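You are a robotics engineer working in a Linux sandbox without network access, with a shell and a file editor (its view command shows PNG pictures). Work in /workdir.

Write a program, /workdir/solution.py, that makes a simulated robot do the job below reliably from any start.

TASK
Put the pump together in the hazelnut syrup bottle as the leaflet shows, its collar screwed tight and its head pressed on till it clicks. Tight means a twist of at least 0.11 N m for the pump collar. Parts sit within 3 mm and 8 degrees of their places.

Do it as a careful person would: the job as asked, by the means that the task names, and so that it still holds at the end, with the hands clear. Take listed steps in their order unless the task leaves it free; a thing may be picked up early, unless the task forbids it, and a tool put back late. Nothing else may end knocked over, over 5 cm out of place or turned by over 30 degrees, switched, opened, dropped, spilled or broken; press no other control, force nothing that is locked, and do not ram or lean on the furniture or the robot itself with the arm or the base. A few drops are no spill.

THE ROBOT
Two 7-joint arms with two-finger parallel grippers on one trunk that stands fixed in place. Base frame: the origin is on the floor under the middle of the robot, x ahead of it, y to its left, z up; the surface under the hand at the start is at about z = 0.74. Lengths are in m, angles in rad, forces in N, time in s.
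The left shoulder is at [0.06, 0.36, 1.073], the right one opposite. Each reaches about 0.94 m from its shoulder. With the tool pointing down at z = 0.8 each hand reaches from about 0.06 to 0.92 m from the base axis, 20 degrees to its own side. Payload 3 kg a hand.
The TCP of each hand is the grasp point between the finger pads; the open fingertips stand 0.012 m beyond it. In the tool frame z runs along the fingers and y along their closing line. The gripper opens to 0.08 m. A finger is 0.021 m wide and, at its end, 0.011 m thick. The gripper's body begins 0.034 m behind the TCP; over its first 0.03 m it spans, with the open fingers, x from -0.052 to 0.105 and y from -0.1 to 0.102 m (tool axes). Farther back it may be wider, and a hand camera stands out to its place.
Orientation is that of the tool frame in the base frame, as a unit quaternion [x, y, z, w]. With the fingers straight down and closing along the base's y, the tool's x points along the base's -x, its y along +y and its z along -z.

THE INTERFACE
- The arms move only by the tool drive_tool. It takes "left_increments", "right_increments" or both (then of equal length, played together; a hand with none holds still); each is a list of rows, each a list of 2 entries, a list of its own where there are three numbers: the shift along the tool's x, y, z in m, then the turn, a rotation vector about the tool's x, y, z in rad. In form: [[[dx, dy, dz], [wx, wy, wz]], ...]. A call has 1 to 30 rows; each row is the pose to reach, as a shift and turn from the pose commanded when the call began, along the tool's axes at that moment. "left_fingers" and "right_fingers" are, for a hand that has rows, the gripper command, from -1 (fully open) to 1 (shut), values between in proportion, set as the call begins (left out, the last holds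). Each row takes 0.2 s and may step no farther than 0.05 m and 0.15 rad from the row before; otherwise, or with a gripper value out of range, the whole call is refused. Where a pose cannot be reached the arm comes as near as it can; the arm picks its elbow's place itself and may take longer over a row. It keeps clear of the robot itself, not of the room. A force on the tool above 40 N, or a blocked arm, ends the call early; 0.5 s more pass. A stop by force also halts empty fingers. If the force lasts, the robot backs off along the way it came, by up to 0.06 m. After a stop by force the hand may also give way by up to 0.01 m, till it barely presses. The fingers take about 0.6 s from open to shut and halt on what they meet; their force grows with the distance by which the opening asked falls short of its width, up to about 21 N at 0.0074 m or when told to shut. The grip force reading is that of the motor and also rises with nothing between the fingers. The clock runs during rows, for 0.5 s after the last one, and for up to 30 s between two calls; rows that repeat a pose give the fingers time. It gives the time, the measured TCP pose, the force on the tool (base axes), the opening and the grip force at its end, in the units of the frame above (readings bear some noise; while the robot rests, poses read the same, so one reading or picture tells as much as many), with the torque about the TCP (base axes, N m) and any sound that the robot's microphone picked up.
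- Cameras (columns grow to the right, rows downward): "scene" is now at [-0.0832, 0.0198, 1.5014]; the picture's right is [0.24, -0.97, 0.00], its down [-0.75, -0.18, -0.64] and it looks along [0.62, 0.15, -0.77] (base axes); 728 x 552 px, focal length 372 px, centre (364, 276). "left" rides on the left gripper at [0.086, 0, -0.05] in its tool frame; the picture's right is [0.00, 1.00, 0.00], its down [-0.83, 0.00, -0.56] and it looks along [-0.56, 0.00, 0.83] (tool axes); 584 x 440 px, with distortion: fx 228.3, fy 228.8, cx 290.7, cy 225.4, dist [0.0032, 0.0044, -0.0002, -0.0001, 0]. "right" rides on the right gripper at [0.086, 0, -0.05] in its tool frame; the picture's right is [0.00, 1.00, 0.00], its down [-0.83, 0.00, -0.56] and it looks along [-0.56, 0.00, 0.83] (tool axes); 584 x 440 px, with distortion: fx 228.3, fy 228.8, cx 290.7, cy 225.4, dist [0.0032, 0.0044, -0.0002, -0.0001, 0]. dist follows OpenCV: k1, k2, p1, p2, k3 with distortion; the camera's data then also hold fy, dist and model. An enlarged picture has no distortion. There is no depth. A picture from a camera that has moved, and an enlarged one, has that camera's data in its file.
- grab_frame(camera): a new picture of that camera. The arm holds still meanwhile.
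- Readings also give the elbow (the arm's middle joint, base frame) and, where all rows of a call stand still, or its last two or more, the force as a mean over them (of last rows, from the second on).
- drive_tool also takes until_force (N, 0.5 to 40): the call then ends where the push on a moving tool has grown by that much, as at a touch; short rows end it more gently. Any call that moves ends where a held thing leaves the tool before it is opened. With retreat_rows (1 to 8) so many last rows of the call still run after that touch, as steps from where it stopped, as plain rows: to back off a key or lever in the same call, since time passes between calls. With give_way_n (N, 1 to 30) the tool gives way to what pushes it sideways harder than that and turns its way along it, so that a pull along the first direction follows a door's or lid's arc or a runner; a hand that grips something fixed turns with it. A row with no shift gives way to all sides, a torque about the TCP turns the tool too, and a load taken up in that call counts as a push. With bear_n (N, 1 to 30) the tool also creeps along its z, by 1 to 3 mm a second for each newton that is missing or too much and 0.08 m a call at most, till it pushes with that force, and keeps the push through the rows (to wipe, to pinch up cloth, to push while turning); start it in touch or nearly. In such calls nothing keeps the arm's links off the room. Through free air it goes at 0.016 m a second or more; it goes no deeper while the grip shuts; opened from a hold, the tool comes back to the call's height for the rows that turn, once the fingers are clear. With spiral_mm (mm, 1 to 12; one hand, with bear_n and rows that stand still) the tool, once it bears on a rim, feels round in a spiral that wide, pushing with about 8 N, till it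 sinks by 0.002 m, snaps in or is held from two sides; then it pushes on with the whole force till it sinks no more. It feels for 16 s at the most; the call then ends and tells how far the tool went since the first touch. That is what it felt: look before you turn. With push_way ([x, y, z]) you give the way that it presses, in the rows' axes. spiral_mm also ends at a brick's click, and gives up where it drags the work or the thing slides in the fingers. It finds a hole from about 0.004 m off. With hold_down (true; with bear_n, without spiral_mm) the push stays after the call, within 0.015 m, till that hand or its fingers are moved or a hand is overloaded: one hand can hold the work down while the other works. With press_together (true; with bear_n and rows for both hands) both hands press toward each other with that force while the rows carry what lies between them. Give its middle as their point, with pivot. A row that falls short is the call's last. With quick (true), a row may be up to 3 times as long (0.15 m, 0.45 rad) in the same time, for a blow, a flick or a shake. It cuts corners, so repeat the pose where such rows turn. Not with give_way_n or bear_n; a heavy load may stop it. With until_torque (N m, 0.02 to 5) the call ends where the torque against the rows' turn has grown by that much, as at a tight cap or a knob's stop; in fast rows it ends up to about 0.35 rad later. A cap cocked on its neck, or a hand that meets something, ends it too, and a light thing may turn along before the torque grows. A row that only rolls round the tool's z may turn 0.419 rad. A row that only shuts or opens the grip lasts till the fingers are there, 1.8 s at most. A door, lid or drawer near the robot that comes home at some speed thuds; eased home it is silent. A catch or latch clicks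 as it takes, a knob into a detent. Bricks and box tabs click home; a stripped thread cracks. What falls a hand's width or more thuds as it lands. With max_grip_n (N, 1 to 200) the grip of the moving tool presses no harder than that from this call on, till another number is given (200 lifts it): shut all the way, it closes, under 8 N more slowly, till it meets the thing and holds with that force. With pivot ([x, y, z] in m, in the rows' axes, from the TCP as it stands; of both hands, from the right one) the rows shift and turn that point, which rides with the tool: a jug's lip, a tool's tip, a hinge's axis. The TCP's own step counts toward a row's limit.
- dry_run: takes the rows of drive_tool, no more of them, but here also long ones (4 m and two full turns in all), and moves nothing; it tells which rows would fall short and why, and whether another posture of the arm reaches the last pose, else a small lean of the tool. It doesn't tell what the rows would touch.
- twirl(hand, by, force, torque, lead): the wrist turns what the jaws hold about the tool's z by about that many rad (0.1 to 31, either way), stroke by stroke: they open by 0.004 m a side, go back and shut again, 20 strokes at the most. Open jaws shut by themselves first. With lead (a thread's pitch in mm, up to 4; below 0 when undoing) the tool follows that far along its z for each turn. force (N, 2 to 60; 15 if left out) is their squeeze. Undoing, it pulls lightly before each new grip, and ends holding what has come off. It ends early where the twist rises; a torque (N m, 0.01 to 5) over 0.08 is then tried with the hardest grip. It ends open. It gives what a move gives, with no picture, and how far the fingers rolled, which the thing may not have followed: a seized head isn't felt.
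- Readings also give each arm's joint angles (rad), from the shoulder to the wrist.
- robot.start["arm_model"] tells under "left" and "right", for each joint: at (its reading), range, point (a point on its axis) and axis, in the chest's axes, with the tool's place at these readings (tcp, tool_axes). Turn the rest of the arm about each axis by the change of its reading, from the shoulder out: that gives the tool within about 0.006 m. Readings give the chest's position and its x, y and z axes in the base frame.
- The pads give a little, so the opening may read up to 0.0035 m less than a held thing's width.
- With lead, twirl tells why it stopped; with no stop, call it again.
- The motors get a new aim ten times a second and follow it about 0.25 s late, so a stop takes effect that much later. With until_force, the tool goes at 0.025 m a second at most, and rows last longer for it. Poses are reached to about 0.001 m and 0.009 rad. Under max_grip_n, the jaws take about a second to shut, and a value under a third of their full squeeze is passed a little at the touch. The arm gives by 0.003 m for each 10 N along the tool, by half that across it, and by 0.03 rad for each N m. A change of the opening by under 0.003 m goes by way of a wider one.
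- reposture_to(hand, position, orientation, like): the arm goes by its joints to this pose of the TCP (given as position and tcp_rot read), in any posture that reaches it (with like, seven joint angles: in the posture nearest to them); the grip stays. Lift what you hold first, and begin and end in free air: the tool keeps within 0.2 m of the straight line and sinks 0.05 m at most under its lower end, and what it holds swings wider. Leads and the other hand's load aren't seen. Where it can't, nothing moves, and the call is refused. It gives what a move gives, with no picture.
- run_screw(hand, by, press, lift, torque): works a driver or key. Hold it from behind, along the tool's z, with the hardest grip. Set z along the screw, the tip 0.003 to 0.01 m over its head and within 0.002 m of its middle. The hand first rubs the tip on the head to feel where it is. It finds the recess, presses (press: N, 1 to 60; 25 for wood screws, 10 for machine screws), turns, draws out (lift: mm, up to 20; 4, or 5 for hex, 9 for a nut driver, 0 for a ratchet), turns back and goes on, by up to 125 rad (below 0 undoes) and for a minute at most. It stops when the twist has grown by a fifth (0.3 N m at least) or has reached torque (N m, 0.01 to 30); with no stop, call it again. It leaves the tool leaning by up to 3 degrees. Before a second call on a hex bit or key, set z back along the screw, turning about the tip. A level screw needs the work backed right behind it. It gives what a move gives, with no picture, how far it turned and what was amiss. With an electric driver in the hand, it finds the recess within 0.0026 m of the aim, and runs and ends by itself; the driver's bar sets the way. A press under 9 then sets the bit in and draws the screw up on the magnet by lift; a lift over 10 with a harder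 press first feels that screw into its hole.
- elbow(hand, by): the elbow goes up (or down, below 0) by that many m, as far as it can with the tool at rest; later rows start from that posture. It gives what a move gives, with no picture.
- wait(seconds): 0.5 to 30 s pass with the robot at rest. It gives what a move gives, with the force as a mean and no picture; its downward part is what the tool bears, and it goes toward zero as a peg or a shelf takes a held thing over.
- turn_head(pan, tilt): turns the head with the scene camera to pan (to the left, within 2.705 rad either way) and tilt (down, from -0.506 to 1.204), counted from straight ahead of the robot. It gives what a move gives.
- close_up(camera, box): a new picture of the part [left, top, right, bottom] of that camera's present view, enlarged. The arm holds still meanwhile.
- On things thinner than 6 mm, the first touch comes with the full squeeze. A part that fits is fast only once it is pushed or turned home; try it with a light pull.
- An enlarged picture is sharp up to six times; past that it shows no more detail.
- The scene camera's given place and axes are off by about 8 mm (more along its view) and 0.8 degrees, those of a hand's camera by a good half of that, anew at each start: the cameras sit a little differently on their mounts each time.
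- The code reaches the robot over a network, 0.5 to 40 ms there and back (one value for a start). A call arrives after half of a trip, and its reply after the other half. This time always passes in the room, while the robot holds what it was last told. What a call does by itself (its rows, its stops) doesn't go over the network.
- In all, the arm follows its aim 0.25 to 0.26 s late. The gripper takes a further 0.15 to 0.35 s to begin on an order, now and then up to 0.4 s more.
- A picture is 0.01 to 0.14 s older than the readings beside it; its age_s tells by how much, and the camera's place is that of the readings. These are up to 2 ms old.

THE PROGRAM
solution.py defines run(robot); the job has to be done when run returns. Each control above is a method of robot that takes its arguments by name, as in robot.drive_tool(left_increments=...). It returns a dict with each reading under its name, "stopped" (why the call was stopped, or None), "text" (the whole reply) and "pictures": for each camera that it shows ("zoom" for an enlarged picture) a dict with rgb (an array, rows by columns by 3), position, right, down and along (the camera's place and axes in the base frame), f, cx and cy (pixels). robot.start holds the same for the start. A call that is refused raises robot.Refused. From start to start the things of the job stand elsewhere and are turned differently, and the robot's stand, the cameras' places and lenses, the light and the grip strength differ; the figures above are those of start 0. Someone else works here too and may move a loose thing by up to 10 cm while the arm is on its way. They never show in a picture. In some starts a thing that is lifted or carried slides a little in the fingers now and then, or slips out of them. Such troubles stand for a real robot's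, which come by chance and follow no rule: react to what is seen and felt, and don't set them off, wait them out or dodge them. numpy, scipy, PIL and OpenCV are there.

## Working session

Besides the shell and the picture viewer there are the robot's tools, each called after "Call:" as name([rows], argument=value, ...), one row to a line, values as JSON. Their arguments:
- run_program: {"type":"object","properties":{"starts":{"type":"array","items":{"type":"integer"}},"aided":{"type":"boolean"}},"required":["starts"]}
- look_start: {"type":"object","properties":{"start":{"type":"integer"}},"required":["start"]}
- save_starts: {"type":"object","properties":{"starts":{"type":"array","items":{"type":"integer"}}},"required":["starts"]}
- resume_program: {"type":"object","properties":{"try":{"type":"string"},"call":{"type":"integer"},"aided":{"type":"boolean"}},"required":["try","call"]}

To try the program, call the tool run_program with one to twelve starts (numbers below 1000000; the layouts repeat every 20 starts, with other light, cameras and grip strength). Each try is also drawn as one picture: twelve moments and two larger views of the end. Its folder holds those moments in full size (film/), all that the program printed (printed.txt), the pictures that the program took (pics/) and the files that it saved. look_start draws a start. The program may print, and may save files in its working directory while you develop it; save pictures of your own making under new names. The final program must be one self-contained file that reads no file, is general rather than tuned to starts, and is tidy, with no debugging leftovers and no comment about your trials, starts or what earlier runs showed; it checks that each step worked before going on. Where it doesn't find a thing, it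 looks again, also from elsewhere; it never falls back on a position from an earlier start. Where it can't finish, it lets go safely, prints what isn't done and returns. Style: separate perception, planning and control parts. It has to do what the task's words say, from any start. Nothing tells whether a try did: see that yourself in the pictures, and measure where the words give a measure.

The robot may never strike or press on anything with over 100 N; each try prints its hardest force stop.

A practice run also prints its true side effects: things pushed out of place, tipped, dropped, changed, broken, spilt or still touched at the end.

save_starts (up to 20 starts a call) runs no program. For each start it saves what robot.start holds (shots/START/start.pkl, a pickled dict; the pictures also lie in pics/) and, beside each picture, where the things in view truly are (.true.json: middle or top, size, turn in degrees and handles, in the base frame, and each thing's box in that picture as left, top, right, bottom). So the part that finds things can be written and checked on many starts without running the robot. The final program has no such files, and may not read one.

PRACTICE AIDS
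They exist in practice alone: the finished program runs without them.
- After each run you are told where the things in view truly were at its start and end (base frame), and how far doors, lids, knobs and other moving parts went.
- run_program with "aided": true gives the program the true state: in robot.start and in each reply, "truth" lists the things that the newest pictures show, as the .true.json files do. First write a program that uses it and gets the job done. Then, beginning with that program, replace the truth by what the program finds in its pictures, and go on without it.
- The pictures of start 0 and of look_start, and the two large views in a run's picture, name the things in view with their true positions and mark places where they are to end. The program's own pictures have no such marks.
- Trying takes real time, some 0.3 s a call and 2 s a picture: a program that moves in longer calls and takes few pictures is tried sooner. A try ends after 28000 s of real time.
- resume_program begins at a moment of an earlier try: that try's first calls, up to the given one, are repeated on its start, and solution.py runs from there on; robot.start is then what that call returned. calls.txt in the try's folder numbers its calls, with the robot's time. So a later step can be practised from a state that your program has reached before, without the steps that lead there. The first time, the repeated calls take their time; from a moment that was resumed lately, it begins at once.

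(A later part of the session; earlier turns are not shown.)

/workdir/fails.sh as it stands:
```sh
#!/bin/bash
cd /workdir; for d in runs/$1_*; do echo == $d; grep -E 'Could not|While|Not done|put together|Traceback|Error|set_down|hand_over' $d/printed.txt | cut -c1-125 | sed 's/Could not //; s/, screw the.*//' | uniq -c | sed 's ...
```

```bash
cd /workdir; ./fails.sh 031; for s in 68 73; do echo; grep -E 'barrel|->|stopped|Could' runs/031_start$s/printed.txt | sed -n '/PRACTICE DROP barrel/,$p' | sed -E 's/the commanded.*//' | cut -c1-150 | head -32; done
```

```text
== runs/031_start63
1 put in the barrel yet: PRACTICE DROP barrel
1   [109 t=123 real=224] set_down ['left']
1 put in the barrel yet: there is no place to set the barrel down
1   [126 t=141 real=280] set_down ['left']
1 put in the spring yet: PRACTICE DROP spring
1 put in the plunger yet: PRACTICE DROP plunger
1   [330 t=413 real=675] set_down ['right']
1 put in the plunger yet: the plunger had to be moved to a free spot first
1 The pump is put together.
== runs/031_start68
1 put in the barrel yet: PRACTICE DROP barrel
6 put in the barrel yet: no hand can grip the barrel where it is
1 Not done: put in the barrel, put in the spring, put in the plunger, put on the collar
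== runs/031_start70
1 put in the barrel yet: PRACTICE DROP barrel
1 put in the barrel yet: the right hand was stopped: stopped in row 2 (right hand): the force on the tool changed by 
1   [166 t=241 real=449] set_down ['right']
1 put in the barrel yet: the barrel had to be moved to a free spot first
1   [223 t=341 real=644] set_down ['right']
1 put in the barrel yet: the barrel had to be moved to a free spot first
1 put in the spring yet: PRACTICE DROP spring
1 put in the plunger yet: PRACTICE DROP plunger
1 The pump is put together.
== runs/031_start73
1 put in the barrel yet: PRACTICE DROP barrel
6 put in the barrel yet: the fingers did not close on the barrel
1 Not done: put in the barrel, put in the spring, put in the plunger, put on the collar
== runs/031_start75
1 put in the barrel yet: PRACTICE DROP barrel
1   [112 t=133 real=245] set_down ['left']
1 put in the barrel yet: the barrel had to be moved to a free spot first
1 put in the spring yet: PRACTICE DROP spring
1 put on the collar yet: PRACTICE DROP collar
1 The pump is put together.
== runs/031_start79
1 put in the plunger yet: PRACTICE DROP plunger
1 put on the collar yet: PRACTICE DROP collar
1 press on the head yet: PRACTICE DROP head
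1   [450 t=595 real=979] hand_over ['left']
1 The pump is put together.

Could not put in the barrel yet: PRACTICE DROP barrel
    [88] identify barrel near [586.32 151.87] credit 0.16 err [205.9 113.8 -13.4] tilt 86.6/91 true [0.558, 0.014, 0.763]
    [90] identify barrel near [586.32 151.87] credit 0.07 err [ 13.  118.5  62.5] tilt 0.3/91 true [0.558, 0.014, 0.763]
    [92] identify barrel near [865. 130.] credit 0.27 err [252.6 108.9 -13.3] tilt 86.8/91 true [0.558, 0.014, 0.763]
    [94] identify barrel near [560. -50.] credit 0.21 err [  5.2 -14.6 -13.5] tilt 86.4/91 true [0.558, 0.014, 0.763]
    [96] identify barrel near [560. -35.] credit 0.40 err [-2.7  1.8 -1.3] tilt 86.6/91 true [0.558, 0.014, 0.763]
    [98] identify barrel near [640. 200.] credit 0.09 err [ 26.9 137.7  -1.2] tilt 86.9/91 true [0.558, 0.014, 0.763]
  [102 t=90 real=231] grasp ['barrel', 'left', '']
Could not put in the barrel yet: no hand can grip the barrel where it is
    [111] track barrel su 0.40 vi 1.00 moved [ 0.24 -0.31 -0.26] err [-2.5  1.5 -1.4] tilt 86.5/91 true [0.558, 0.014, 0.763]
    [112] track barrel su 0.46 vi 1.00 moved [ 0.39 -2.4   0.39] err [-2.9 -0.5 -1.2] tilt 86.8/91 true [0.558, 0.014, 0.763]
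    [114] identify barrel near [586.32 151.87] credit 0.17 err [205.  115.5 -13.3] tilt 86.7/91 true [0.558, 0.014, 0.763]
    [116] identify barrel near [586.32 151.87] credit 0.06 err [ 25.4 126.9  62.5] tilt 0.6/91 true [0.558, 0.014, 0.763]
    [118] identify barrel near [860. 125.] credit 0.27 err [248.1 111.2 -13.5] tilt 86.4/91 true [0.558, 0.014, 0.763]
    [120] identify barrel near [560. -50.] credit 0.20 err [  3.8 -10.3 -13.6] tilt 86.2/91 true [0.558, 0.014, 0.763]
    [122] identify barrel near [560. -35.] credit 0.39 err [-2.8  1.8 -1.1] tilt 87.0/91 true [0.558, 0.014, 0.763]
    [124] identify barrel near [560. 170.] credit 0.14 err [-14.  106.2  -1.3] tilt 86.7/91 true [0.558, 0.014, 0.763]
    [126] identify barrel near [640. 200.] credit 0.10 err [ 51.1 133.2 -13.2] tilt 86.9/91 true [0.558, 0.014, 0.763]
  [130 t=115 real=304] grasp ['barrel', 'left', '']
Could not put in the barrel yet: no hand can grip the barrel where it is
    [139] track barrel su 0.37 vi 1.00 moved [0.5  0.21 0.06] err [-2.5  2.  -1.1] tilt 87.0/91 true [0.558, 0.014, 0.763]
    [140] track barrel su 0.45 vi 1.00 moved [ 0.71 -2.32 -0.  ] err [-2.9 -0.4 -1.1] tilt 87.0/91 true [0.558, 0.014, 0.763]
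    [142] identify barrel near [586.32 151.87] credit 0.16 err [205.8 114.  -13.3] tilt 86.7/91 true [0.558, 0.014, 0.763]
    [144] identify barrel near [586.32 151.87] credit 0.05 err [ 25.1 127.3  62.5] tilt 0.4/91 true [0.558, 0.014, 0.763]
    [146] identify barrel near [865. 125.] credit 0.26 err [250.5 109.  -13.3] tilt 86.7/91 true [0.558, 0.014, 0.763]
    [148] identify barrel near [560. -50.] credit 0.22 err [  3.  -14.6 -13.6] tilt 86.2/91 true [0.558, 0.014, 0.763]
    [150] identify barrel near [560. -35.] credit 0.38 err [-3.5 -0.3 -1.3] tilt 86.7/91 true [0.558, 0.014, 0.763]
    [152] identify barrel near [560.   5.] credit 0.59 err [ 0.8  1.  -1.2] tilt 86.9/91 true [0.558, 0.014, 0.763]
  [156 t=139 real=376] grasp ['barrel', 'left', '']
Could not put in the barrel yet: no hand can grip the barrel where it is
    [165] track barrel su 0.73 vi 1.00 moved [-0.9   0.34  0.73] err [ 0.4  1.2 -0.9] tilt 87.3/91 true [0.558, 0.014, 0.763]
  [169 t=164 real=408] grasp ['barrel', 'left', '']

Could not put in the barrel yet: PRACTICE DROP barrel
    [80] identify barrel near [484.97  93.97] credit 0.03 err [114.7 -15.7  75.5] tilt 0.1/86 true [0.358, 0.102, 0.75]
    [82] identify barrel near [484.97  93.97] credit 0.02 err [124.2 -30.7  75.5] tilt 0.9/86 true [0.358, 0.102, 0.75]
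    [84] identify barrel near [295. 105.] credit 0.51 err [-1.4 -0.4 -0.5] tilt 86.5/86 true [0.358, 0.102, 0.75]
  [88 t=79 real=183] grasp ['barrel', 'left', '']
     -> left p [304.55 105.87 755.14] yaw -185 lean -10 open 37 margin 1
    [95] track barrel su 0.73 vi 1.00 moved [ 1.02 -1.91 -0.44] err [ 0.2  2.2 -0.6] tilt 86.2/86 true [0.358, 0.102, 0.75]
    [98] track barrel su 0.77 vi 0.95 moved [-0.87  0.14 -1.83] err [ 0.9  2.1 -1. ] tilt 85.1/86 true [0.358, 0.102, 0.75]
Could not put in the barrel yet: the fingers did not close on the barrel
    [122] track barrel su 0.68 vi 1.00 moved [ 2.26 -4.99 -0.78] err [ 0.4  0.1 -1.2] tilt 84.7/86 true [0.359, 0.097, 0.75]
    [124] identify barrel near [484.97  93.97] credit 0.02 err [109.3   8.6  75.5] tilt 0.2/86 true [0.359, 0.097, 0.75]
    [126] identify barrel near [484.97  93.97] credit 0.02 err [123.3 -25.4  75.5] tilt 0.9/86 true [0.359, 0.097, 0.75]
    [128] identify barrel near [300. 100.] credit 0.48 err [0.6 0.3 0.1] tilt 87.3/86 true [0.359, 0.097, 0.75]
  [132 t=136 real=267] grasp ['barrel', 'left', '']
     -> right p [306.43 103.98 756.37] yaw 173 lean -20 open 37 margin 1
    [139] track barrel su 0.69 vi 1.00 moved [ 0.88  0.18 -0.41] err [-1.4  0.3 -0. ] tilt 87.1/86 true [0.359, 0.097, 0.75]
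    [142] track barrel su 0.68 vi 1.00 moved [-0.86  0.46 -2.3 ] err [-0.6 -0.  -0.7] tilt 85.8/86 true [0.359, 0.097, 0.75]
Could not put in the barrel yet: the fingers did not close on the barrel
    [166] track barrel su 0.67 vi 1.00 moved [-0.33 -1.14 -0.93] err [ 0.4 -0.6 -0. ] tilt 85.3/86 true [0.359, 0.097, 0.749]
  [170 t=194 real=333] grasp ['barrel', 'right', '']
     -> right p [304.01 103.17 754.64] yaw -6 lean 7 open 37 margin 5
    [176] track barrel su 0.63 vi 1.00 moved [-0.36 -1.22 -0.75] err [ 0.4 -0.6  0.1] tilt 85.4/86 true [0.359, 0.097, 0.749]
    [179] track barrel su 0.77 vi 1.00 moved [-0.05  0.04  0.9 ] err [ 0.3 -0.5  0.4] tilt 85.8/86 true [0.359, 0.097, 0.749]
Could not put in the barrel yet: the fingers did not close on the barrel
    [202] track barrel su 0.66 vi 1.00 moved [ 0.29  0.7  -0.62] err [0.5 0.6 0.2] tilt 85.5/86 true [0.359, 0.096, 0.749]
  [206 t=239 real=402] grasp ['barrel', 'right', '']
     -> left p [303.73 103.13 754.77] yaw -7 lean 7 open 37 margin 5
    [212] track barrel su 0.65 vi 1.00 moved [ 0.6   0.96 -0.78] err [0.7 0.8 0.2] tilt 85.4/86 true [0.359, 0.096, 0.749]
    [215] track barrel su 0.72 vi 1.00 moved [0.27 0.01 1.38] err [0.9 0.8 0.8] tilt 86.0/86 true [0.359, 0.096, 0.749]
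Could not put in the barrel yet: the fingers did not close on the barrel
    [238] track barrel su 0.65 vi 1.00 moved [-0.71 -0.67 -0.82] err [0.4 0.2 0.5] tilt 85.6/86 true [0.359, 0.096, 0.749]
  [242 t=281 real=460] grasp ['barrel', 'left', '']
```

```bash
cd /workdir && ls && wc -l src/* && cat build.sh && cat src/00_base.py src/10_models.py
```

```text
__pycache__
ba.py
build.sh
data
dbg.py
dev.py
drop.py
e1.py
e2.py
e3.py
e4.py
e5.py
e6.py
ed.py
exp.py
fails.sh
fing.py
kin.py
last.py
lay.py
lib.py
lk.py
mkdrop.sh
mont.py
o1.txt
o2.txt
o_c.txt
o_h.txt
o_p.txt
o_s.txt
pics
pump.py
res.py
runs
shots
solution.py
src
start0
summ.py
t1.py
t10.py
t11.py
t12.py
t13.py
t14.py
t15.py
t16.py
t17.py
t18.py
t19.py
t2.py
t20.py
t21.py
t22.py
t23.py
t24.py
t25.py
t26.py
t27.py
t28.py
t29.py
t3.py
t30.py
t31.py
t32.py
t33.py
t4.py
t5.py
t6.py
t7.py
t8.py
t9.py
tab.py
vis.py
   105 src/00_base.py
   186 src/10_models.py
   256 src/20_view.py
   241 src/25_find.py
   352 src/30_plan.py
   202 src/40_control.py
   206 src/50_scene.py
   101 src/55_choose.py
   468 src/60_job.py
  2117 total
#!/bin/bash
cd /workdir; cat src/*.py > pump.py
if [ "$1" = dbg ]; then cat pump.py dbg.py > solution.py; fi
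if [ "$1" = final ]; then cp pump.py solution.py; fi
"""Puts the syrup pump together: barrel, spring, plunger, collar and head, in that order.

The file has these parts: geometry, models of the things, perception, planning, control, the job.
Lengths are in m and angles in rad, in the robot's base frame unless a name or comment says otherwise.
"""
import itertools
import math
from dataclasses import dataclass
from functools import cached_property, partial
from typing import NamedTuple

import cv2
import numpy as np
from scipy.optimize import least_squares
from scipy.spatial.transform import Rotation

MM = 1e-3
DEG = math.pi / 180
UP = np.array([0.0, 0.0, 1.0])
RING = np.array([(math.cos(angle), math.sin(angle), 0) for angle in np.arange(12) * math.tau / 12])


class Setback(Exception):
    """A step did not work out; the job looks again and has another go."""


# ======================================================================================
# Geometry
# ======================================================================================

def unit(vectors):
    vectors = np.asarray(vectors, float)
    return vectors / np.maximum(np.linalg.norm(vectors, axis=-1, keepdims=True), 1e-12)


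def length(vector):
    return float(np.linalg.norm(vector))


def wrap(angle):
    return (angle + math.pi) % math.tau - math.pi


def heading(vector):
    return math.atan2(vector[1], vector[0])


def turn(rotation_vector):
    return Rotation.from_rotvec(rotation_vector).as_matrix()


def turn_of(matrix):
    return Rotation.from_matrix(matrix).as_rotvec()


def about_y(angle):
    c, s = math.cos(angle), math.sin(angle)
    return np.array([[c, 0, s], [0, 1.0, 0], [-s, 0, c]])


def about_z(angle):
    c, s = math.cos(angle), math.sin(angle)
    return np.array([[c, -s, 0], [s, c, 0], [0, 0, 1.0]])


def lattice(*axes):
    """Every combination of the values given for each axis, one combination a row."""
    return np.stack(np.meshgrid(*map(np.atleast_1d, axes), indexing="ij"), -1).reshape(-1, len(axes)).astype(float)


def span(reach, step):
    """Values from -reach to reach that include zero."""
    count = math.ceil(reach / step - 1e-9)
    return np.arange(-count, count + 1) * step


class Pose(NamedTuple):
    """A place p and a rotation matrix R; calling it carries points out of its own frame."""
    p: np.ndarray
    R: np.ndarray = np.eye(3)

    def __call__(self, points):
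        return np.asarray(points) @ self.R.T + self.p

    def __matmul__(self, other):
        return Pose(self(other.p), self.R @ other.R)

    def local(self, points):
        return (np.asarray(points) - self.p) @ self.R

    def inverse(self):
        return Pose(-self.p @ self.R, self.R.T)

    def on_axis(self, height):
        return self.p + height * self.axis

    @property
    def axis(self):
        return self.R[:, 2]

    @property
    def tilt(self):
        return math.acos(np.clip(self.R[2, 2], -1, 1))


# ======================================================================================
# Models of the things
# ======================================================================================

class Shape:
    """A solid of revolution about z with inner rims, and a bent round wire. Measures are given in mm."""

    def __init__(self, profile=(), rims=(), wire=(), wire_radius=0.0):
        self.profile = np.reshape(profile, (-1, 2)) * MM
        self.rims = np.reshape(rims, (-1, 2)) * MM
        self.wire_radius = wire_radius * MM
        self.wire = np.reshape(wire, (-1, 3)) * MM
        if len(self.wire):
            run = np.r_[0, np.cumsum(np.linalg.norm(np.diff(self.wire, axis=0), axis=1))]
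            marks = np.arange(0, run[-1], max(0.9 * MM, self.wire_radius / 3))
            self.wire = np.column_stack([np.interp(marks, run, column) for column in self.wire.T])

    @cached_property
    def skin(self):
        """Points spread over the surface."""
        points = [RING * radius + z * UP for a, b in zip(self.profile, self.profile[1:])
                  for radius, z in np.linspace(a, b, 2 + int(length(b - a) / (10 * MM)))]
        points += [self.wire[::6] + self.wire_radius * side for side in np.vstack([np.eye(3), -np.eye(3)])]
        return np.vstack(points)

    @cached_property
    def core(self):
        """Points well inside the body, to sample its colour at."""
        if not len(self.profile):
            return self.wire[::5]
        heights = np.linspace(self.profile[0, 1], self.profile[-1, 1], 12)[1:-1]
        sides = np.array([[0.6, 0, 0], [-0.6, 0, 0], [0, 0.6, 0], [0, -0.6, 0]])
        return np.vstack([sides * self.radius_at(z) + z * UP for z in heights] + [self.wire[::2]])

    @cached_property
    def middle(self):
        """The middle of the bulk."""
        if not len(self.profile) or not self.wire_radius and len(self.wire):
            return (self.wire.min(0) + self.wire.max(0)) / 2
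        heights = np.linspace(self.profile[0, 1], self.profile[-1, 1], 100)
        return UP * np.average(heights, weights=self.radius_at(heights) ** 2)

    @cached_property
    def height(self):
        return float(self.skin[:, 2].max())

    def radius_at(self, z):
        heights = self.profile[:, 1] + np.arange(len(self.profile)) * 1e-9
        return np.interp(z, heights, self.profile[:, 0], left=0, right=0)

    def hides(self, points, eye):
        """Which of the points this shape hides from the eye, both given in the shape's frame."""
        rays = unit(eye - points)
        hidden = np.zeros(len(points), bool)
        if len(self.profile):
            size = 0.7 * self.height + self.profile[:, 0].max()
            nearest = np.maximum(((self.height / 2 * UP - points) * rays).sum(1) - size, 0)
            steps = nearest[:, None] + np.r_[np.geomspace(0.8 * MM, 8 * MM, 7), np.linspace(10 * MM, 2 * size, 30)]
            probes = points[:, None] + rays[:, None] * steps[..., None]
            radius = np.minimum(self.radius_at(probes[..., 2] - 0.1 * MM), self.radius_at(probes[..., 2] + 0.1 * MM))
            hidden |= (np.hypot(probes[..., 0], probes[..., 1]) < radius - 0.15 * MM).any(1)
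        if self.wire_radius:
            ahead = rays @ self.wire.T - (rays * points).sum(1)[:, None]
            squared = (self.wire ** 2).sum(1) - 2 * points @ self.wire.T + (points ** 2).sum(1)[:, None]
            hidden |= ((ahead > self.wire_radius) & (squared - ahead ** 2 < (0.93 * self.wire_radius) ** 2)).any(1)
        return hidden

    def contour(self, eye, step):
        """The edges seen from the eye, as points about a step apart and their tangents."""
        pieces = list(self._solid_edges(eye, step)) if len(self.profile) else []
        if len(self.wire):
            stride = max(1, round(step / length(self.wire[1] - self.wire[0])))
            line, along = self.wire[::stride], unit(np.gradient(self.wire, axis=0))[::stride]
            across = unit(np.cross(along, eye - line)) * self.wire_radius
            pieces += [(line + across, along), (line - across, along)]
        points, tangents = (np.vstack(column) for column in zip(*pieces))
        seen = ~self.hides(points, eye)
        return points[seen], tangents[seen]

    def _solid_edges(self, eye, step):
        outline = np.vstack([[0, self.profile[0, 1]], self.profile, [0, self.profile[-1, 1]]])
        sides = np.diff(outline, axis=0)
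        normals = unit(sides[:, ::-1] * [1, -1])
        distance, bearing = max(math.hypot(eye[0], eye[1]), 1e-6), heading(eye)

        def circle(radius, z):
            angles = np.linspace(0, math.tau, max(12, int(math.tau * radius / step)), endpoint=False)
            c, s = np.cos(angles + bearing), np.sin(angles + bearing)
            return angles, np.column_stack([radius * c, radius * s, z + 0 * c]), np.column_stack([-s, c, 0 * c])

        for (radius, z), before, after in zip(self.profile, normals, normals[1:]):
            if before[0] * after[1] - before[1] * after[0] > 0:
                angles, points, tangents = circle(radius, z)
                faces = [n[0] * (distance * np.cos(angles) - radius) + n[1] * (eye[2] - z) > 0 for n in (before, after)]
                yield points[faces[0] != faces[1]], tangents[faces[0] != faces[1]]
        for radius, z in self.rims:
            yield circle(radius, z)[1:]
        for start, side, normal in zip(outline, sides, normals):
            count = min(int(length(side) / step), 30)
            if count == 0 or abs(normal[0]) < 0.05:
                continue
            cosine = (start[0] - normal[1] / normal[0] * (eye[2] - start[1])) / distance
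            line = start + side * ((np.arange(count) + 0.5) / count)[:, None]
            for angle in (bearing + math.acos(cosine), bearing - math.acos(cosine)) if abs(cosine) < 1 else ():
                plane = np.array([[math.cos(angle), math.sin(angle), 0], UP])
                yield line @ plane, np.tile(unit(side) @ plane, (count, 1))


def coil(radius, wire, height, turns, closed):
    """The middle line of a spring whose first and last turns lie closed."""
    laps = np.linspace(0, turns, round(turns * 36) + 1)
    rise = wire * closed
    z = np.interp(laps, [0, closed, turns - closed, turns], [wire / 2, wire / 2 + rise, height - wire / 2 - rise, height - wire / 2])
    return np.column_stack([radius * np.cos(math.tau * laps), radius * np.sin(math.tau * laps), z])


def frame_wire(corners):
    return np.array([*corners, corners[0]], float)


class Grip(NamedTuple):
    """The fingers stay above (way 1) or below (way -1) this height on a part, and find it this wide there."""
    limit: float
    width: float
    way: int = 1


@dataclass(frozen=True, eq=False)
class Thing:
    """Something to find. It rests at one of the tilts, and on its side its x axis sinks by the dip; both in degrees."""
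    name: str
    shape: Shape
    tone: str
    tilts: tuple = (0,)
    dip: float = 0.0

    def rest(self, tilt):
        """The rotation of the thing at rest at that tilt."""
        return turn([tilt * DEG, 0, 0]) @ about_z(-self.dip * DEG * math.sin(tilt * DEG))


@dataclass(frozen=True, eq=False, kw_only=True)
class Part(Thing):
    """A part of the pump. Its foot ends at the seat; the fingers stay over the rim; both count from the table."""
    seat: float
    rim: float
    from_top: Grip
    from_side: Grip = None
    from_foot: Grip = None


TABLE = 0.74
STAND_HEIGHT = 0.012
PLACE_TOLERANCE, ANGLE_TOLERANCE = 0.003, 8 * DEG
THREAD_PITCH = 0.003
THREAD_DEPTH = 0.009
SWAY_RADIUS = 0.035  # The pump rocks about the collar's bore, this far below the head's middle.
LABEL_RADIUS, LABEL_HEIGHTS, LABEL_HALF_ANGLE = 0.0297, (0.027, 0.077), 71.5 * DEG

LEAFLET = Thing("leaflet", Shape(wire=frame_wire([(0, -210, 0), (0, 210, 0), (153, 210, 265), (153, -210, 265)])), "pale")
STAND = Thing("drying stand", Shape([(9, 12), (9, 67)], wire=frame_wire(
    [(-27, -36, 12), (183, -36, 12), (183, 36, 12), (-27, 36, 12)])), "pale")
BOTTLE = Thing("bottle", Shape(
    [(26.85, 0), (29.5, 3.1), (29.5, 101), (27.3, 111.3), (17, 124), (14.3, 128.5), (13.95, 128.5), (13.95, 145.5)],
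    rims=[(12.2, 145.5)]), "amber")

BARREL = Part("barrel", Shape(
    [(2.95, 0), (2.95, 80.2), (3.55, 80.2), (10.5, 89.35), (10.5, 135.85), (13.4, 135.85), (13.4, 137.7),
     (10.5, 137.7), (10.5, 147)], rims=[(9.25, 147)]), "ivory", tilts=(0, 86.5),
    seat=0.0105, rim=0.146, from_top=Grip(0.1377, 0.021), from_side=Grip(0.112, 0.021))
SPRING = Part("spring", Shape(wire=coil(6.75, 1.4, 36.1, 11, 0.8), wire_radius=0.7), "wiry", tilts=(0, 90),
              seat=0.103, rim=0.1575, from_top=Grip(0.0205, 0.0149), from_side=Grip(0.0185, 0.0149))
PLUNGER = Part("plunger", Shape(
    [(6.65, 0), (7.8, 1.15), (7.8, 13.8), (7, 14), (4.9, 14), (4.9, 52.3), (3.65, 54)]), "blue", tilts=(0, 94.3),
    seat=0.139, rim=0.1575, from_top=Grip(0.034, 0.0098), from_side=Grip(0.028, 0.0098))
COLLAR = Part("collar", Shape(
    [(18.4, 0), (18.4, 18), (15.9, 20), (14.6, 20), (14.6, 31.1), (13, 33.3)],
    rims=[(5.7, 33.3), (15.3, 0)]), "dark", tilts=(0, 180, 90), seat=0.131, rim=0.146,
    from_top=Grip(0.020, 0.0292), from_side=Grip(0.020, 0.0292), from_foot=Grip(0.013, 0.0368, -1))
HEAD = Part("head", Shape(
    [(8.5, 0), (8.5, 11.7), (13.4, 11.7), (15, 13.3), (15, 23), (12.8, 25.5)], rims=[(5.2, 0)],
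    wire=[(14, 0, 18.8), (44, 0, 18.5), (48.3, 0, 16), (51.1, 0, 9)], wire_radius=3.8), "dark",
    tilts=(0, 180, 90, -90), dip=12.7, seat=0.180, rim=0.164,
    from_top=Grip(0.009, 0.030), from_side=Grip(0.0117, 0.017, -1), from_foot=Grip(0.0117, 0.017, -1))
PARTS = (BARREL, SPRING, PLUNGER, COLLAR, HEAD)
```

```bash
cd /workdir && cat src/60_job.py
```

```text
# ======================================================================================
# The job
# ======================================================================================

GOES = 7
SIDE_STEPS = ((0, 0), (1, 0), (-1, 0), (0, 1), (0, -1), (2, 0), (-2, 0), (1, 1), (1, -1), (-1, 1), (-1, -1), (0, 2), (0, -2))
RUNNING_PUSH, TIGHTENING_PUSH, TIGHTENING_TWIST = 18, 29, 0.19
VANTAGES = ((0.35, 0.17, 1.09, 0), (0.6, 0.24, 1.06, -70), (0.45, 0.2, 1.06, -35), (0.36, 0.32, 1.12, 20),
            (0.52, 0.22, 1.06, -100))


class Job:
    def __init__(self, robot):
        readings = dict(robot.start)
        self.hands = [Hand(robot, side, readings) for side in ("left", "right")]
        self.scene = Scene()
        self.planner = Planner(self.scene, self.hands)
        self.worker = self.hands[0]
        self.released = self.spout = None
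        self.clicked = False
        self.steps = [("find the things", self.get_ready)]
        self.steps += [(f"put in the {part.name}", partial(self.install, part)) for part in (BARREL, SPRING, PLUNGER)]
        self.steps += [("put on the collar", partial(self.install, COLLAR)), ("screw the collar tight", self.screw_down),
                       ("find the label", self.find_label), ("press on the head", partial(self.install, HEAD)),
                       ("line up the spout", self.line_up_head)]

    def carry_out(self):
        while self.steps:
            name, step = self.steps[0]
            for go in range(GOES):
                try:
                    if go:
                        self.recover(regrip=go % 2 == 0)
                    step()
                    break
                except (Setback, self.worker.robot.Refused) as setback:
                    print(f"Could not {name} yet: {setback}")
            else:
                return
            print(f"Done: {name}")
            self.steps.pop(0)

    def finish(self):
        """Sets down what is still held, takes the hands clear and tells what is left to do."""
        for hand in self.in_turn():
            for action in ([self.set_down] if hand.part else []) + [self.back_off, self.park]:
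                try:
                    action(hand)
                except (Setback, hand.robot.Refused) as setback:
                    print(f"While clearing the {hand.side} hand: {setback}")
        print("Not done: " + ", ".join(name for name, _ in self.steps) if self.steps else "The pump is put together.")

    # Moving about and looking

    def other(self, hand):
        return self.hands[hand is self.hands[0]]

    def in_turn(self):
        return [self.worker, self.other(self.worker)]

    def park(self, hand):
        if length(hand.stance.p - hand.rest.p) > 0.02:
            hand.travel(hand.rest, self.scene.room())

    def take_turn(self, hand):
        """Parks the other hand, so that this one has the table to itself."""
        self.park(self.other(hand))
        self.worker = hand

    def back_off(self, hand):
        """Opens fingers that carry nothing and rises clear of the loose things."""
        if hand.part and not hand.still_holds():
            over_bottle = length((hand.foot - self.scene.mouth)[:2]) < 0.012
            self.released, hand.part, hand.hold = hand.part if over_bottle else None, None, None
        if not hand.part and hand.read("gripper_force") > 3:
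            hand.let_go()
        if not hand.part and abs(hand.stance.lean) > 55 * DEG:
            hand.move(backed(hand.stance, 0.035), step=GENTLE)
        hand.move(self.scene.room().route(hand.stance, hand.stance, hand.load)[0], step=GENTLE)

    def get_ready(self):
        for hand in self.hands:
            hand.go(hand.stance.raised(max(0, hand.lookout.p[2] - hand.stance.p[2])), hand.lookout)
            hand.ready_joints = hand.joints
        for hand in self.hands:
            if not hand.calibrate():
                hand.go(hand.lookout._replace(yaw=-30 * DEG * hand.sign))
                hand.calibrate()
        self.search(SEARCH_ORDER, needed=(LEAFLET, STAND, BOTTLE))

    def search(self, things, needed):
        """Looks for the things, from one pair of vantage points after another till the needed ones are found."""
        for x, y, z, yaw in VANTAGES:
            for hand in self.in_turn():
                hand.travel(Stance(np.array([x, y * hand.sign, z]), yaw * DEG * hand.sign), self.scene.room())
                if not hand.part and hand.width < FULL_OPENING - 0.005:
                    hand.set_opening(FULL_OPENING)
            things = self.scene.survey(self.hands, things)
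            if not set(things) & set(needed):
                return
        raise Setback("found no " + " and no ".join(thing.name for thing in things if thing in needed))

    def recover(self, regrip):
        """Takes the hands back and looks over the table; to regrip, it sets down what is still held."""
        for hand in self.in_turn():
            self.back_off(hand)
        away = self.scene.fitted + [hand.part for hand in self.hands] + [self.released]
        self.search([thing for thing in SEARCH_ORDER if thing not in away], needed=[BOTTLE])
        for hand in self.hands:
            if regrip and hand.part:
                self.set_down(hand)

    # Taking a part

    def install(self, part):
        if self.released is part and self.confirm_seat(part):
            return
        hand = next((hand for hand in self.hands if hand.part), None) or self.fetch(part)
        if upside_down(hand.hold):
            hand = self.hand_over(hand)
        if self.planner.delivery(hand, part, hand.hold) is None:
            self.set_down(hand)
            hand = self.fetch(part)
        self.insert(hand)
        if not self.confirm_seat(part):
            raise Setback(f"the {part.name} is not in its place")

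    def fetch(self, part):
        """Picks the part up; gives the hand that holds it."""
        scene = self.scene
        if part not in scene.poses:
            self.search([part], needed=[part])
        hand, grasp, room = self.planner.grasp(part, self.worker, self.spout)
        self.take_turn(hand)
        hand.travel(scene.room().route(grasp.stance, grasp.stance, hand.load)[0], room, then=grasp)
        scene.check_bottle_roughly(hand)
        hand.set_opening(grasp.opening)
        if stand_gap(scene.poses[STAND], grasp.stance.p) < 0.04 and part is not BARREL:
            scene.check_stand(hand)
        for reach in (8 * MM, 3 * MM):
            grasp = regrasp(part, scene.check_part(hand, part, reach), grasp)
            if scene.room(wary=False, without=part).hand_clearance(grasp.stance, grasp.opening) < -1.5 * MM:
                raise Setback(f"there is no room for that grasp of the {part.name}")
            hand.go(hand.stance.at([*grasp.stance.p[:2], hand.stance.p[2]]))
            hand.go(grasp.stance.raised(HOVER), until_force=5)
        hand.settle(grasp.stance.raised(HOVER - 0.01))
        hand.go(grasp.stance.raised(0.004), step=GENTLE, until_force=4)
        hand.move(grasp.stance, step=0.0015, until_force=4)
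        hold = centred(hand.tool.inverse() @ grasp.stance.tool @ grasp.hold)
        slack = grasp.width - 0.002 if grasp.makeshift else PAD_SLACK
        if length(hand.stance.p - grasp.stance.p) > 0.005 or not hand.grip(grasp.width, slack):
            hand.set_opening(max(grasp.opening, hand.width + 0.008))
            raise Setback(f"the fingers did not close on the {part.name}")
        hand.part, hand.hold = part, hold
        del scene.poses[part]
        hand.go(hand.stance.raised(0.07), step=GENTLE)
        if grasp.makeshift:
            self.set_down(hand)
            raise Setback(f"the {part.name} had to be moved to a free spot first")
        return hand

    def hand_over(self, giver):
        """Passes a part held by its foot to the other hand, which takes it by its top."""
        part, taker, room = giver.part, self.other(giver), self.scene.room()
        self.take_turn(giver)
        plan = self.planner.meeting(giver, part, giver.hold)
        if plan is None:
            raise Setback(f"the hands cannot meet with the {part.name}")
        offer, planned = plan
        giver.travel(offer, room)
        taker.set_opening(planned.opening)
        taker.travel(backed(planned.stance, 0.14), room)
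        try:
            self.measure_hold(giver)
            pose = giver.tool @ giver.hold
            grasp = min(takings(part, pose, planned.stance.yaw), key=lambda each: abs(each.stance.roll - planned.stance.roll))
            taker.go(backed(grasp.stance, 0.05))
            taker.settle(backed(grasp.stance, 0.025))
            taker.go(grasp.stance, step=CREEP, until_force=4)
            if not taker.grip(grasp.width):
                taker.set_opening(grasp.opening)
                raise Setback(f"the other hand did not get hold of the {part.name}")
            taker.part, taker.hold = part, centred(taker.tool.inverse() @ pose)
            giver.let_go()
            giver.go(backed(giver.stance, 0.04), backed(giver.stance, 0.16), step=2 * GENTLE)
        finally:
            if not taker.part:
                taker.move(backed(taker.stance, 0.14), step=2 * GENTLE)
        self.take_turn(taker)
        return taker

    def measure_hold(self, hand):
        if not self.scene.check_hold(hand):
            raise Setback(f"the {hand.part.name} does not show in the fingers")

    def set_down(self, hand):
        """Puts the held part down on a free spot of the table."""
        self.take_turn(hand)
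        self.scene.check_hold(hand)
        stance = self.planner.landing(hand)
        hand.travel(stance.raised(0.02), self.scene.room())
        hand.move(stance.raised(-0.013), step=CREEP, until_force=3)
        part, pose = hand.part, hand.tool @ hand.hold
        self.scene.poses[part] = resting(part, pose.R, pose(part.shape.middle), TABLE)
        hand.let_go()
        self.back_off(hand)

    # Putting a part in

    def insert(self, hand):
        """Carries the held part to the bottle, lowers it into its place and lets go."""
        scene, part = self.scene, hand.part
        self.take_turn(hand)
        if abs(upright_lean(hand.hold)) > 45 * DEG:
            hand.travel(self.planner.outlook(hand, scene.mouth[2] + 0.06), scene.room())
            scene.check_mouth(hand)
        aligned = part is HEAD and self.planner.delivery(hand, part, hand.hold, self.spout)
        stance = aligned or self.planner.delivery(hand, part, hand.hold)
        if stance is None:
            raise Setback(f"there is no way to the bottle with the {part.name}")
        yaw = stance.yaw
        hand.travel(stance.raised(0.028), scene.room())
        for _ in range(3):
            before = scene.mouth
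            self.measure_hold(hand)
            scene.check_mouth(hand)
            if aligned:
                yaw += wrap(spout_yaw(hand.hold, self.spout) - yaw)
            if length(scene.mouth - before) < 0.004:
                break
            hand.go(carrying(hand.hold, yaw, scene.mouth + 0.03 * UP), step=GENTLE)
        self.lower(hand, yaw)
        self.released = part
        hand.let_go()
        self.back_off(hand)

    def lower(self, hand, yaw):
        """Feels the held part past the rims in its way and on to its place."""
        scene, part = self.scene, hand.part
        mouth, axis = scene.mouth, scene.poses[BOTTLE].p
        hand.go(carrying(hand.hold, yaw, mouth + 0.02 * UP), step=GENTLE)
        if part is BARREL:
            self.feel_in(hand, yaw, mouth, 0.012)
            mouth = self.feel_in(hand, yaw, mouth - 0.084 * UP, 0.012)
        elif part is COLLAR:
            self.feel_in(hand, yaw, mouth - 0.026 * UP, 0.01)
            mouth = self.feel_in(hand, yaw, axis + 0.148 * UP, 0.005)
        else:
            mouth = self.feel_in(hand, yaw, mouth, 0.0035 if part is HEAD else 0.005)
        bottom = np.r_[mouth[:2], release_height(part, hand.hold)]
        if part is HEAD:
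            return self.press_home(hand, yaw, np.r_[scene.poses[COLLAR].p[:2], bottom[2]])
        if bottom[2] < hand.foot[2] - 0.012:
            hand.move(carrying(hand.hold, yaw, bottom + 0.009 * UP), step=0.005, until_force=4)
        on_seat = bottom[2] < TABLE + part.seat + THREAD_DEPTH * (part is COLLAR) + 0.5 * MM
        hand.move(carrying(hand.hold, yaw, bottom - 0.003 * on_seat * UP), step=0.0015, until_force=4)
        print("   short", (hand.foot[2] - bottom[2]) / MM, hand.read("ft_force"))
        if hand.foot[2] - bottom[2] > 0.004:
            scene.check_hold(hand)
        if hand.foot[2] - bottom[2] > 0.005:
            raise Setback(f"the {part.name} stops {(hand.foot[2] - bottom[2]) / MM:.0f} mm short of its place")

    @staticmethod
    def feel_in(hand, yaw, entry, depth):
        """Lowers the part's foot so far past the entry, trying to each side where it meets a rim; gives the way in."""
        for aside in SIDE_STEPS:
            place = entry + about_z(yaw) @ [*aside, 0] * 1.1 * MM
            above = carrying(hand.hold, yaw, place + 0.004 * UP)
            if hand.stance.p[2] > above.p[2] + 0.003:
                if not hand.move(above, step=0.005, until_force=3.5):
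                    continue
            elif hand.stance.p[2] < above.p[2] - 0.001:
                hand.go(hand.stance.raised(above.p[2] - hand.stance.p[2]), step=GENTLE)
            hand.settle(above)
            if hand.move(carrying(hand.hold, yaw, place - depth * UP), step=0.002, until_force=3.5):
                return place
            print("   rim", (hand.foot - place) / MM)
            if hand.foot[2] < place[2] - 0.004:
                return place
        raise Setback(f"the {hand.part.name} does not go in")

    def press_home(self, hand, yaw, seat):
        """Presses the head down in small steps till it clicks, and lets the spring bring it back up."""
        for depth in np.arange(0.005, -0.008, -0.0015):
            hand.move(carrying(hand.hold, yaw, seat + depth * UP), step=0.001, until_force=20)
            print("   press", depth, hand.tool(hand.hold.p)[2] - seat[2], hand.read("ft_force"))
            if any(sound in hand.readings["text"] for sound in ("snap", "click")):
                self.clicked = True
                return hand.move(carrying(hand.hold, yaw, seat), step=0.001)
            if hand.read("ft_force")[2] > 28:
                break
        raise Setback("the head did not click")

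    def confirm_seat(self, part):
        """Looks whether the part that has left the hand sits in its place; notes its pose if it shows on the bottle."""
        scene, hand = self.scene, self.worker
        self.over_bottle(hand, 0.045)
        seat = scene.seat_of(part) + THREAD_DEPTH * (part is COLLAR) * UP
        if part is SPRING:
            hand.go(Stance(scene.mouth + about_z(hand.stance.yaw) @ [0.07, 0, 0.05], hand.stance.yaw))
            pose = Pose(seat) if scene.check_spring(hand) else None
        else:
            spouts = self.spout + span(math.pi, 12 * DEG) if part is HEAD else [0]
            pose = scene.check_seat(hand, part, np.arange(-0.004, 0.022, 0.001), spouts)
        self.released = None
        if pose is None:
            return False
        scene.poses[part] = pose
        if abs(pose.p[2] - seat[2]) > 0.006 or pose.tilt > 13 * DEG or part is HEAD and not self.clicked:
            return False
        scene.poses[part] = pose if part in (COLLAR, HEAD) else Pose(np.r_[pose.p[:2], seat[2]], pose.R)
        scene.fitted.append(part)
        return True

    def over_bottle(self, hand, height):
        """Brings the open hand over the bottle, pointing down, so far above the pump."""
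        self.take_turn(hand)
        top = max(part.seat + part.shape.height for part in (*self.scene.fitted, self.released) if part)
        hand.travel(self.planner.outlook(hand, TABLE + top + height), self.scene.room())
        if hand.width < 0.045:
            hand.set_opening(0.05)

    # Screwing the collar down

    def screw_down(self):
        """Turns the collar, stroke by stroke, till it stalls on its seat, and then tight."""
        hand = self.worker
        self.over_bottle(hand, 0.025)
        seated = TABLE + COLLAR.seat + COLLAR.from_top.limit + FINGERTIP + MM
        height = seated + min(self.collar_rise(hand), THREAD_DEPTH)
        for _ in range(10):
            self.grip_collar(hand, height)
            stalled = self.run_collar_down(hand, seated)
            home = hand.stance.p[2] < seated + 0.002
            tight = stalled and home and self.tighten(hand)
            if stalled and not home:
                hand.roll(-min(2.0, hand.spare_turn(1)), 0.2, bear_n=5, give_way_n=1)
            hand.bear(1)
            hand.set_opening(0.044)
            height = max(hand.stance.p[2], seated - MM) + 0.5 * MM
            print("   stroke", stalled, (height - seated) / MM)
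            if tight:
                break
        else:
            raise Setback("the collar does not get tight")
        self.back_off(hand)
        if self.collar_rise(hand) > 0.0025:
            raise Setback("the collar is not screwed home")

    def collar_rise(self, hand):
        """Measures how far the collar stands above its seat."""
        seat = self.scene.seat_of(COLLAR)
        pose = self.scene.check_seat(hand, COLLAR, np.arange(-0.003, 0.014, 0.001))
        if pose is None:
            raise Setback("the collar does not show on the bottle")
        self.scene.poses[COLLAR] = pose
        return pose.p[2] - seat[2]

    def grip_collar(self, hand, height):
        """Winds the wrist back, centres the fingers on the bottle and shuts them on the collar."""
        yaw = hand.stance.yaw + hand.spare_turn(1)
        hand.go(Stance(hand.stance.p, yaw))
        self.scene.check_bottle(hand, 3 * MM)
        for rise in (0, 0.002):
            goal = Stance(np.r_[self.scene.poses[BOTTLE].p[:2], height + rise], yaw)
            hand.go(goal.at([*goal.p[:2], hand.stance.p[2]]), goal, step=GENTLE, until_force=5)
            hand.settle(goal)
            if hand.grip(COLLAR.from_top.width):
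                return
            hand.set_opening(0.044)
        raise Setback("the fingers did not close on the collar")

    @staticmethod
    def run_collar_down(hand, seated):
        """Turns the collar as far as the wrist goes, slowly near its seat; tells whether it stalled."""
        hand.bear(RUNNING_PUSH)
        while (spare := hand.spare_turn(-1)) > 0.3:
            free = (hand.stance.p[2] - seated) / THREAD_PITCH * math.tau
            angle, step = (min(free, spare), 0.3) if free > 0.9 else (spare, 0.1)
            turned, arrived = hand.roll(angle, step, bear_n=RUNNING_PUSH, give_way_n=1, until_torque=0.09)
            print("   turn", angle, step, turned, (hand.stance.p[2] - seated) / MM, hand.read("ft_force"), hand.read("ft_torque"), hand.tool.axis)
            if not arrived:
                return True
            if turned < 0.1:
                break
        return False

    @staticmethod
    def tighten(hand):
        """Bears the bottle down so that it keeps still, and turns till the collar twice withstands the twist."""
        withstood = 0
        for _ in range(8):
            angle = min(hand.spare_turn(-1) + 0.2, 0.15 if withstood else 0.3)
            if angle < 0.15:
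                break
            hand.bear(TIGHTENING_PUSH, 14)
            turned, arrived = hand.roll(angle, 0.025, bear_n=TIGHTENING_PUSH, until_torque=TIGHTENING_TWIST)
            print("   tighten", turned / DEG, arrived, hand.read("ft_force"), hand.read("ft_torque"))
            stalled = "torque" in (hand.readings["stopped"] or "") or hand.read("ft_torque")[2] > TIGHTENING_TWIST
            if stalled and withstood and (arrived or turned < 5 * DEG):
                return True
            withstood += stalled
        return False

    def find_label(self):
        """Looks at the bottle from one side after another, till two views agree where the label's middle is."""
        hand, headings = self.worker, []
        self.over_bottle(hand, 0.045)
        first = hand.stance.yaw
        yaws = np.linspace(first - hand.spare_turn(-1), first + hand.spare_turn(1), 9)
        edges = [first] if self.spout is None else self.spout + math.pi + np.array([-1, 1]) * LABEL_HALF_ANGLE
        for yaw in sorted(yaws, key=lambda yaw: np.abs(wrap(np.subtract(edges, yaw))).min()):
            hand.go(hand.stance._replace(yaw=yaw))
            seen = self.scene.check_label(hand)
            print("   label", seen and seen / DEG)
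            if seen is None:
                continue
            for before in headings:
                if abs(wrap(seen - before)) < 4 * DEG:
                    self.spout = wrap(before + wrap(seen - before) / 2)
                    return
            headings.append(seen)
        raise Setback("the label does not show")

    def line_up_head(self):
        """Checks that the head stands over the bottle's middle with its spout over the label, else sets it right."""
        scene, hand = self.scene, self.worker
        self.find_label()
        for allowance in (0.7, 0.7, 0.8, 0.9):
            self.over_bottle(hand, 0.045)
            self.collar_rise(hand)
            pose = scene.check_seat(hand, HEAD, span(4 * MM, MM), self.spout + span(math.pi, 12 * DEG))
            if pose is None:
                raise Setback("the head does not show on the pump")
            scene.poses[HEAD] = pose
            seat = np.r_[scene.poses[COLLAR].p[:2], pose.p[2]]
            aside, spout = (pose(HEAD.shape.middle) - seat) * [1, 1, 0], heading(pose.R[:, 0])
            askew, lean = wrap(self.spout - spout), length(aside) / SWAY_RADIUS
            print("   lined", aside / MM, askew / DEG, pose.tilt / DEG)
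            if max(length(aside) / PLACE_TOLERANCE, math.hypot(askew, lean) / ANGLE_TOLERANCE) < allowance:
                return
            self.adjust_head(hand, seat, aside, spout, float(np.clip(askew, -100 * DEG, 100 * DEG)))
        raise Setback("the head does not stay in line")

    def adjust_head(self, hand, seat, aside, spout, angle):
        """Grips the head on the pump, sets it upright over the seat and turns it counterclockwise by the angle."""
        first = hand.stance.yaw
        yaws = [yaw for yaw in spout + span(3 * math.pi, math.pi)
                if all(-hand.spare_turn(-1) < end - first < hand.spare_turn(1) for end in (yaw, yaw + angle))]
        if not yaws:
            raise Setback("the wrist cannot turn the head that far")
        start, goal = righting(aside, seat, min(yaws, key=lambda yaw: abs(yaw - first)))
        hand.go(hand.stance._replace(yaw=start.yaw))
        hand.go(start.raised(HOVER), start, step=GENTLE, until_force=4)
        hand.settle(start)
        if hand.grip(HEAD.from_top.width) and hand.move(goal, step=0.001, until_force=4):
            hand.move(goal._replace(yaw=goal.yaw + angle), until_force=4)
        hand.let_go()
        self.back_off(hand)


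def run(robot):
    job = Job(robot)
    try:
        job.carry_out()
    finally:
        job.finish()
```

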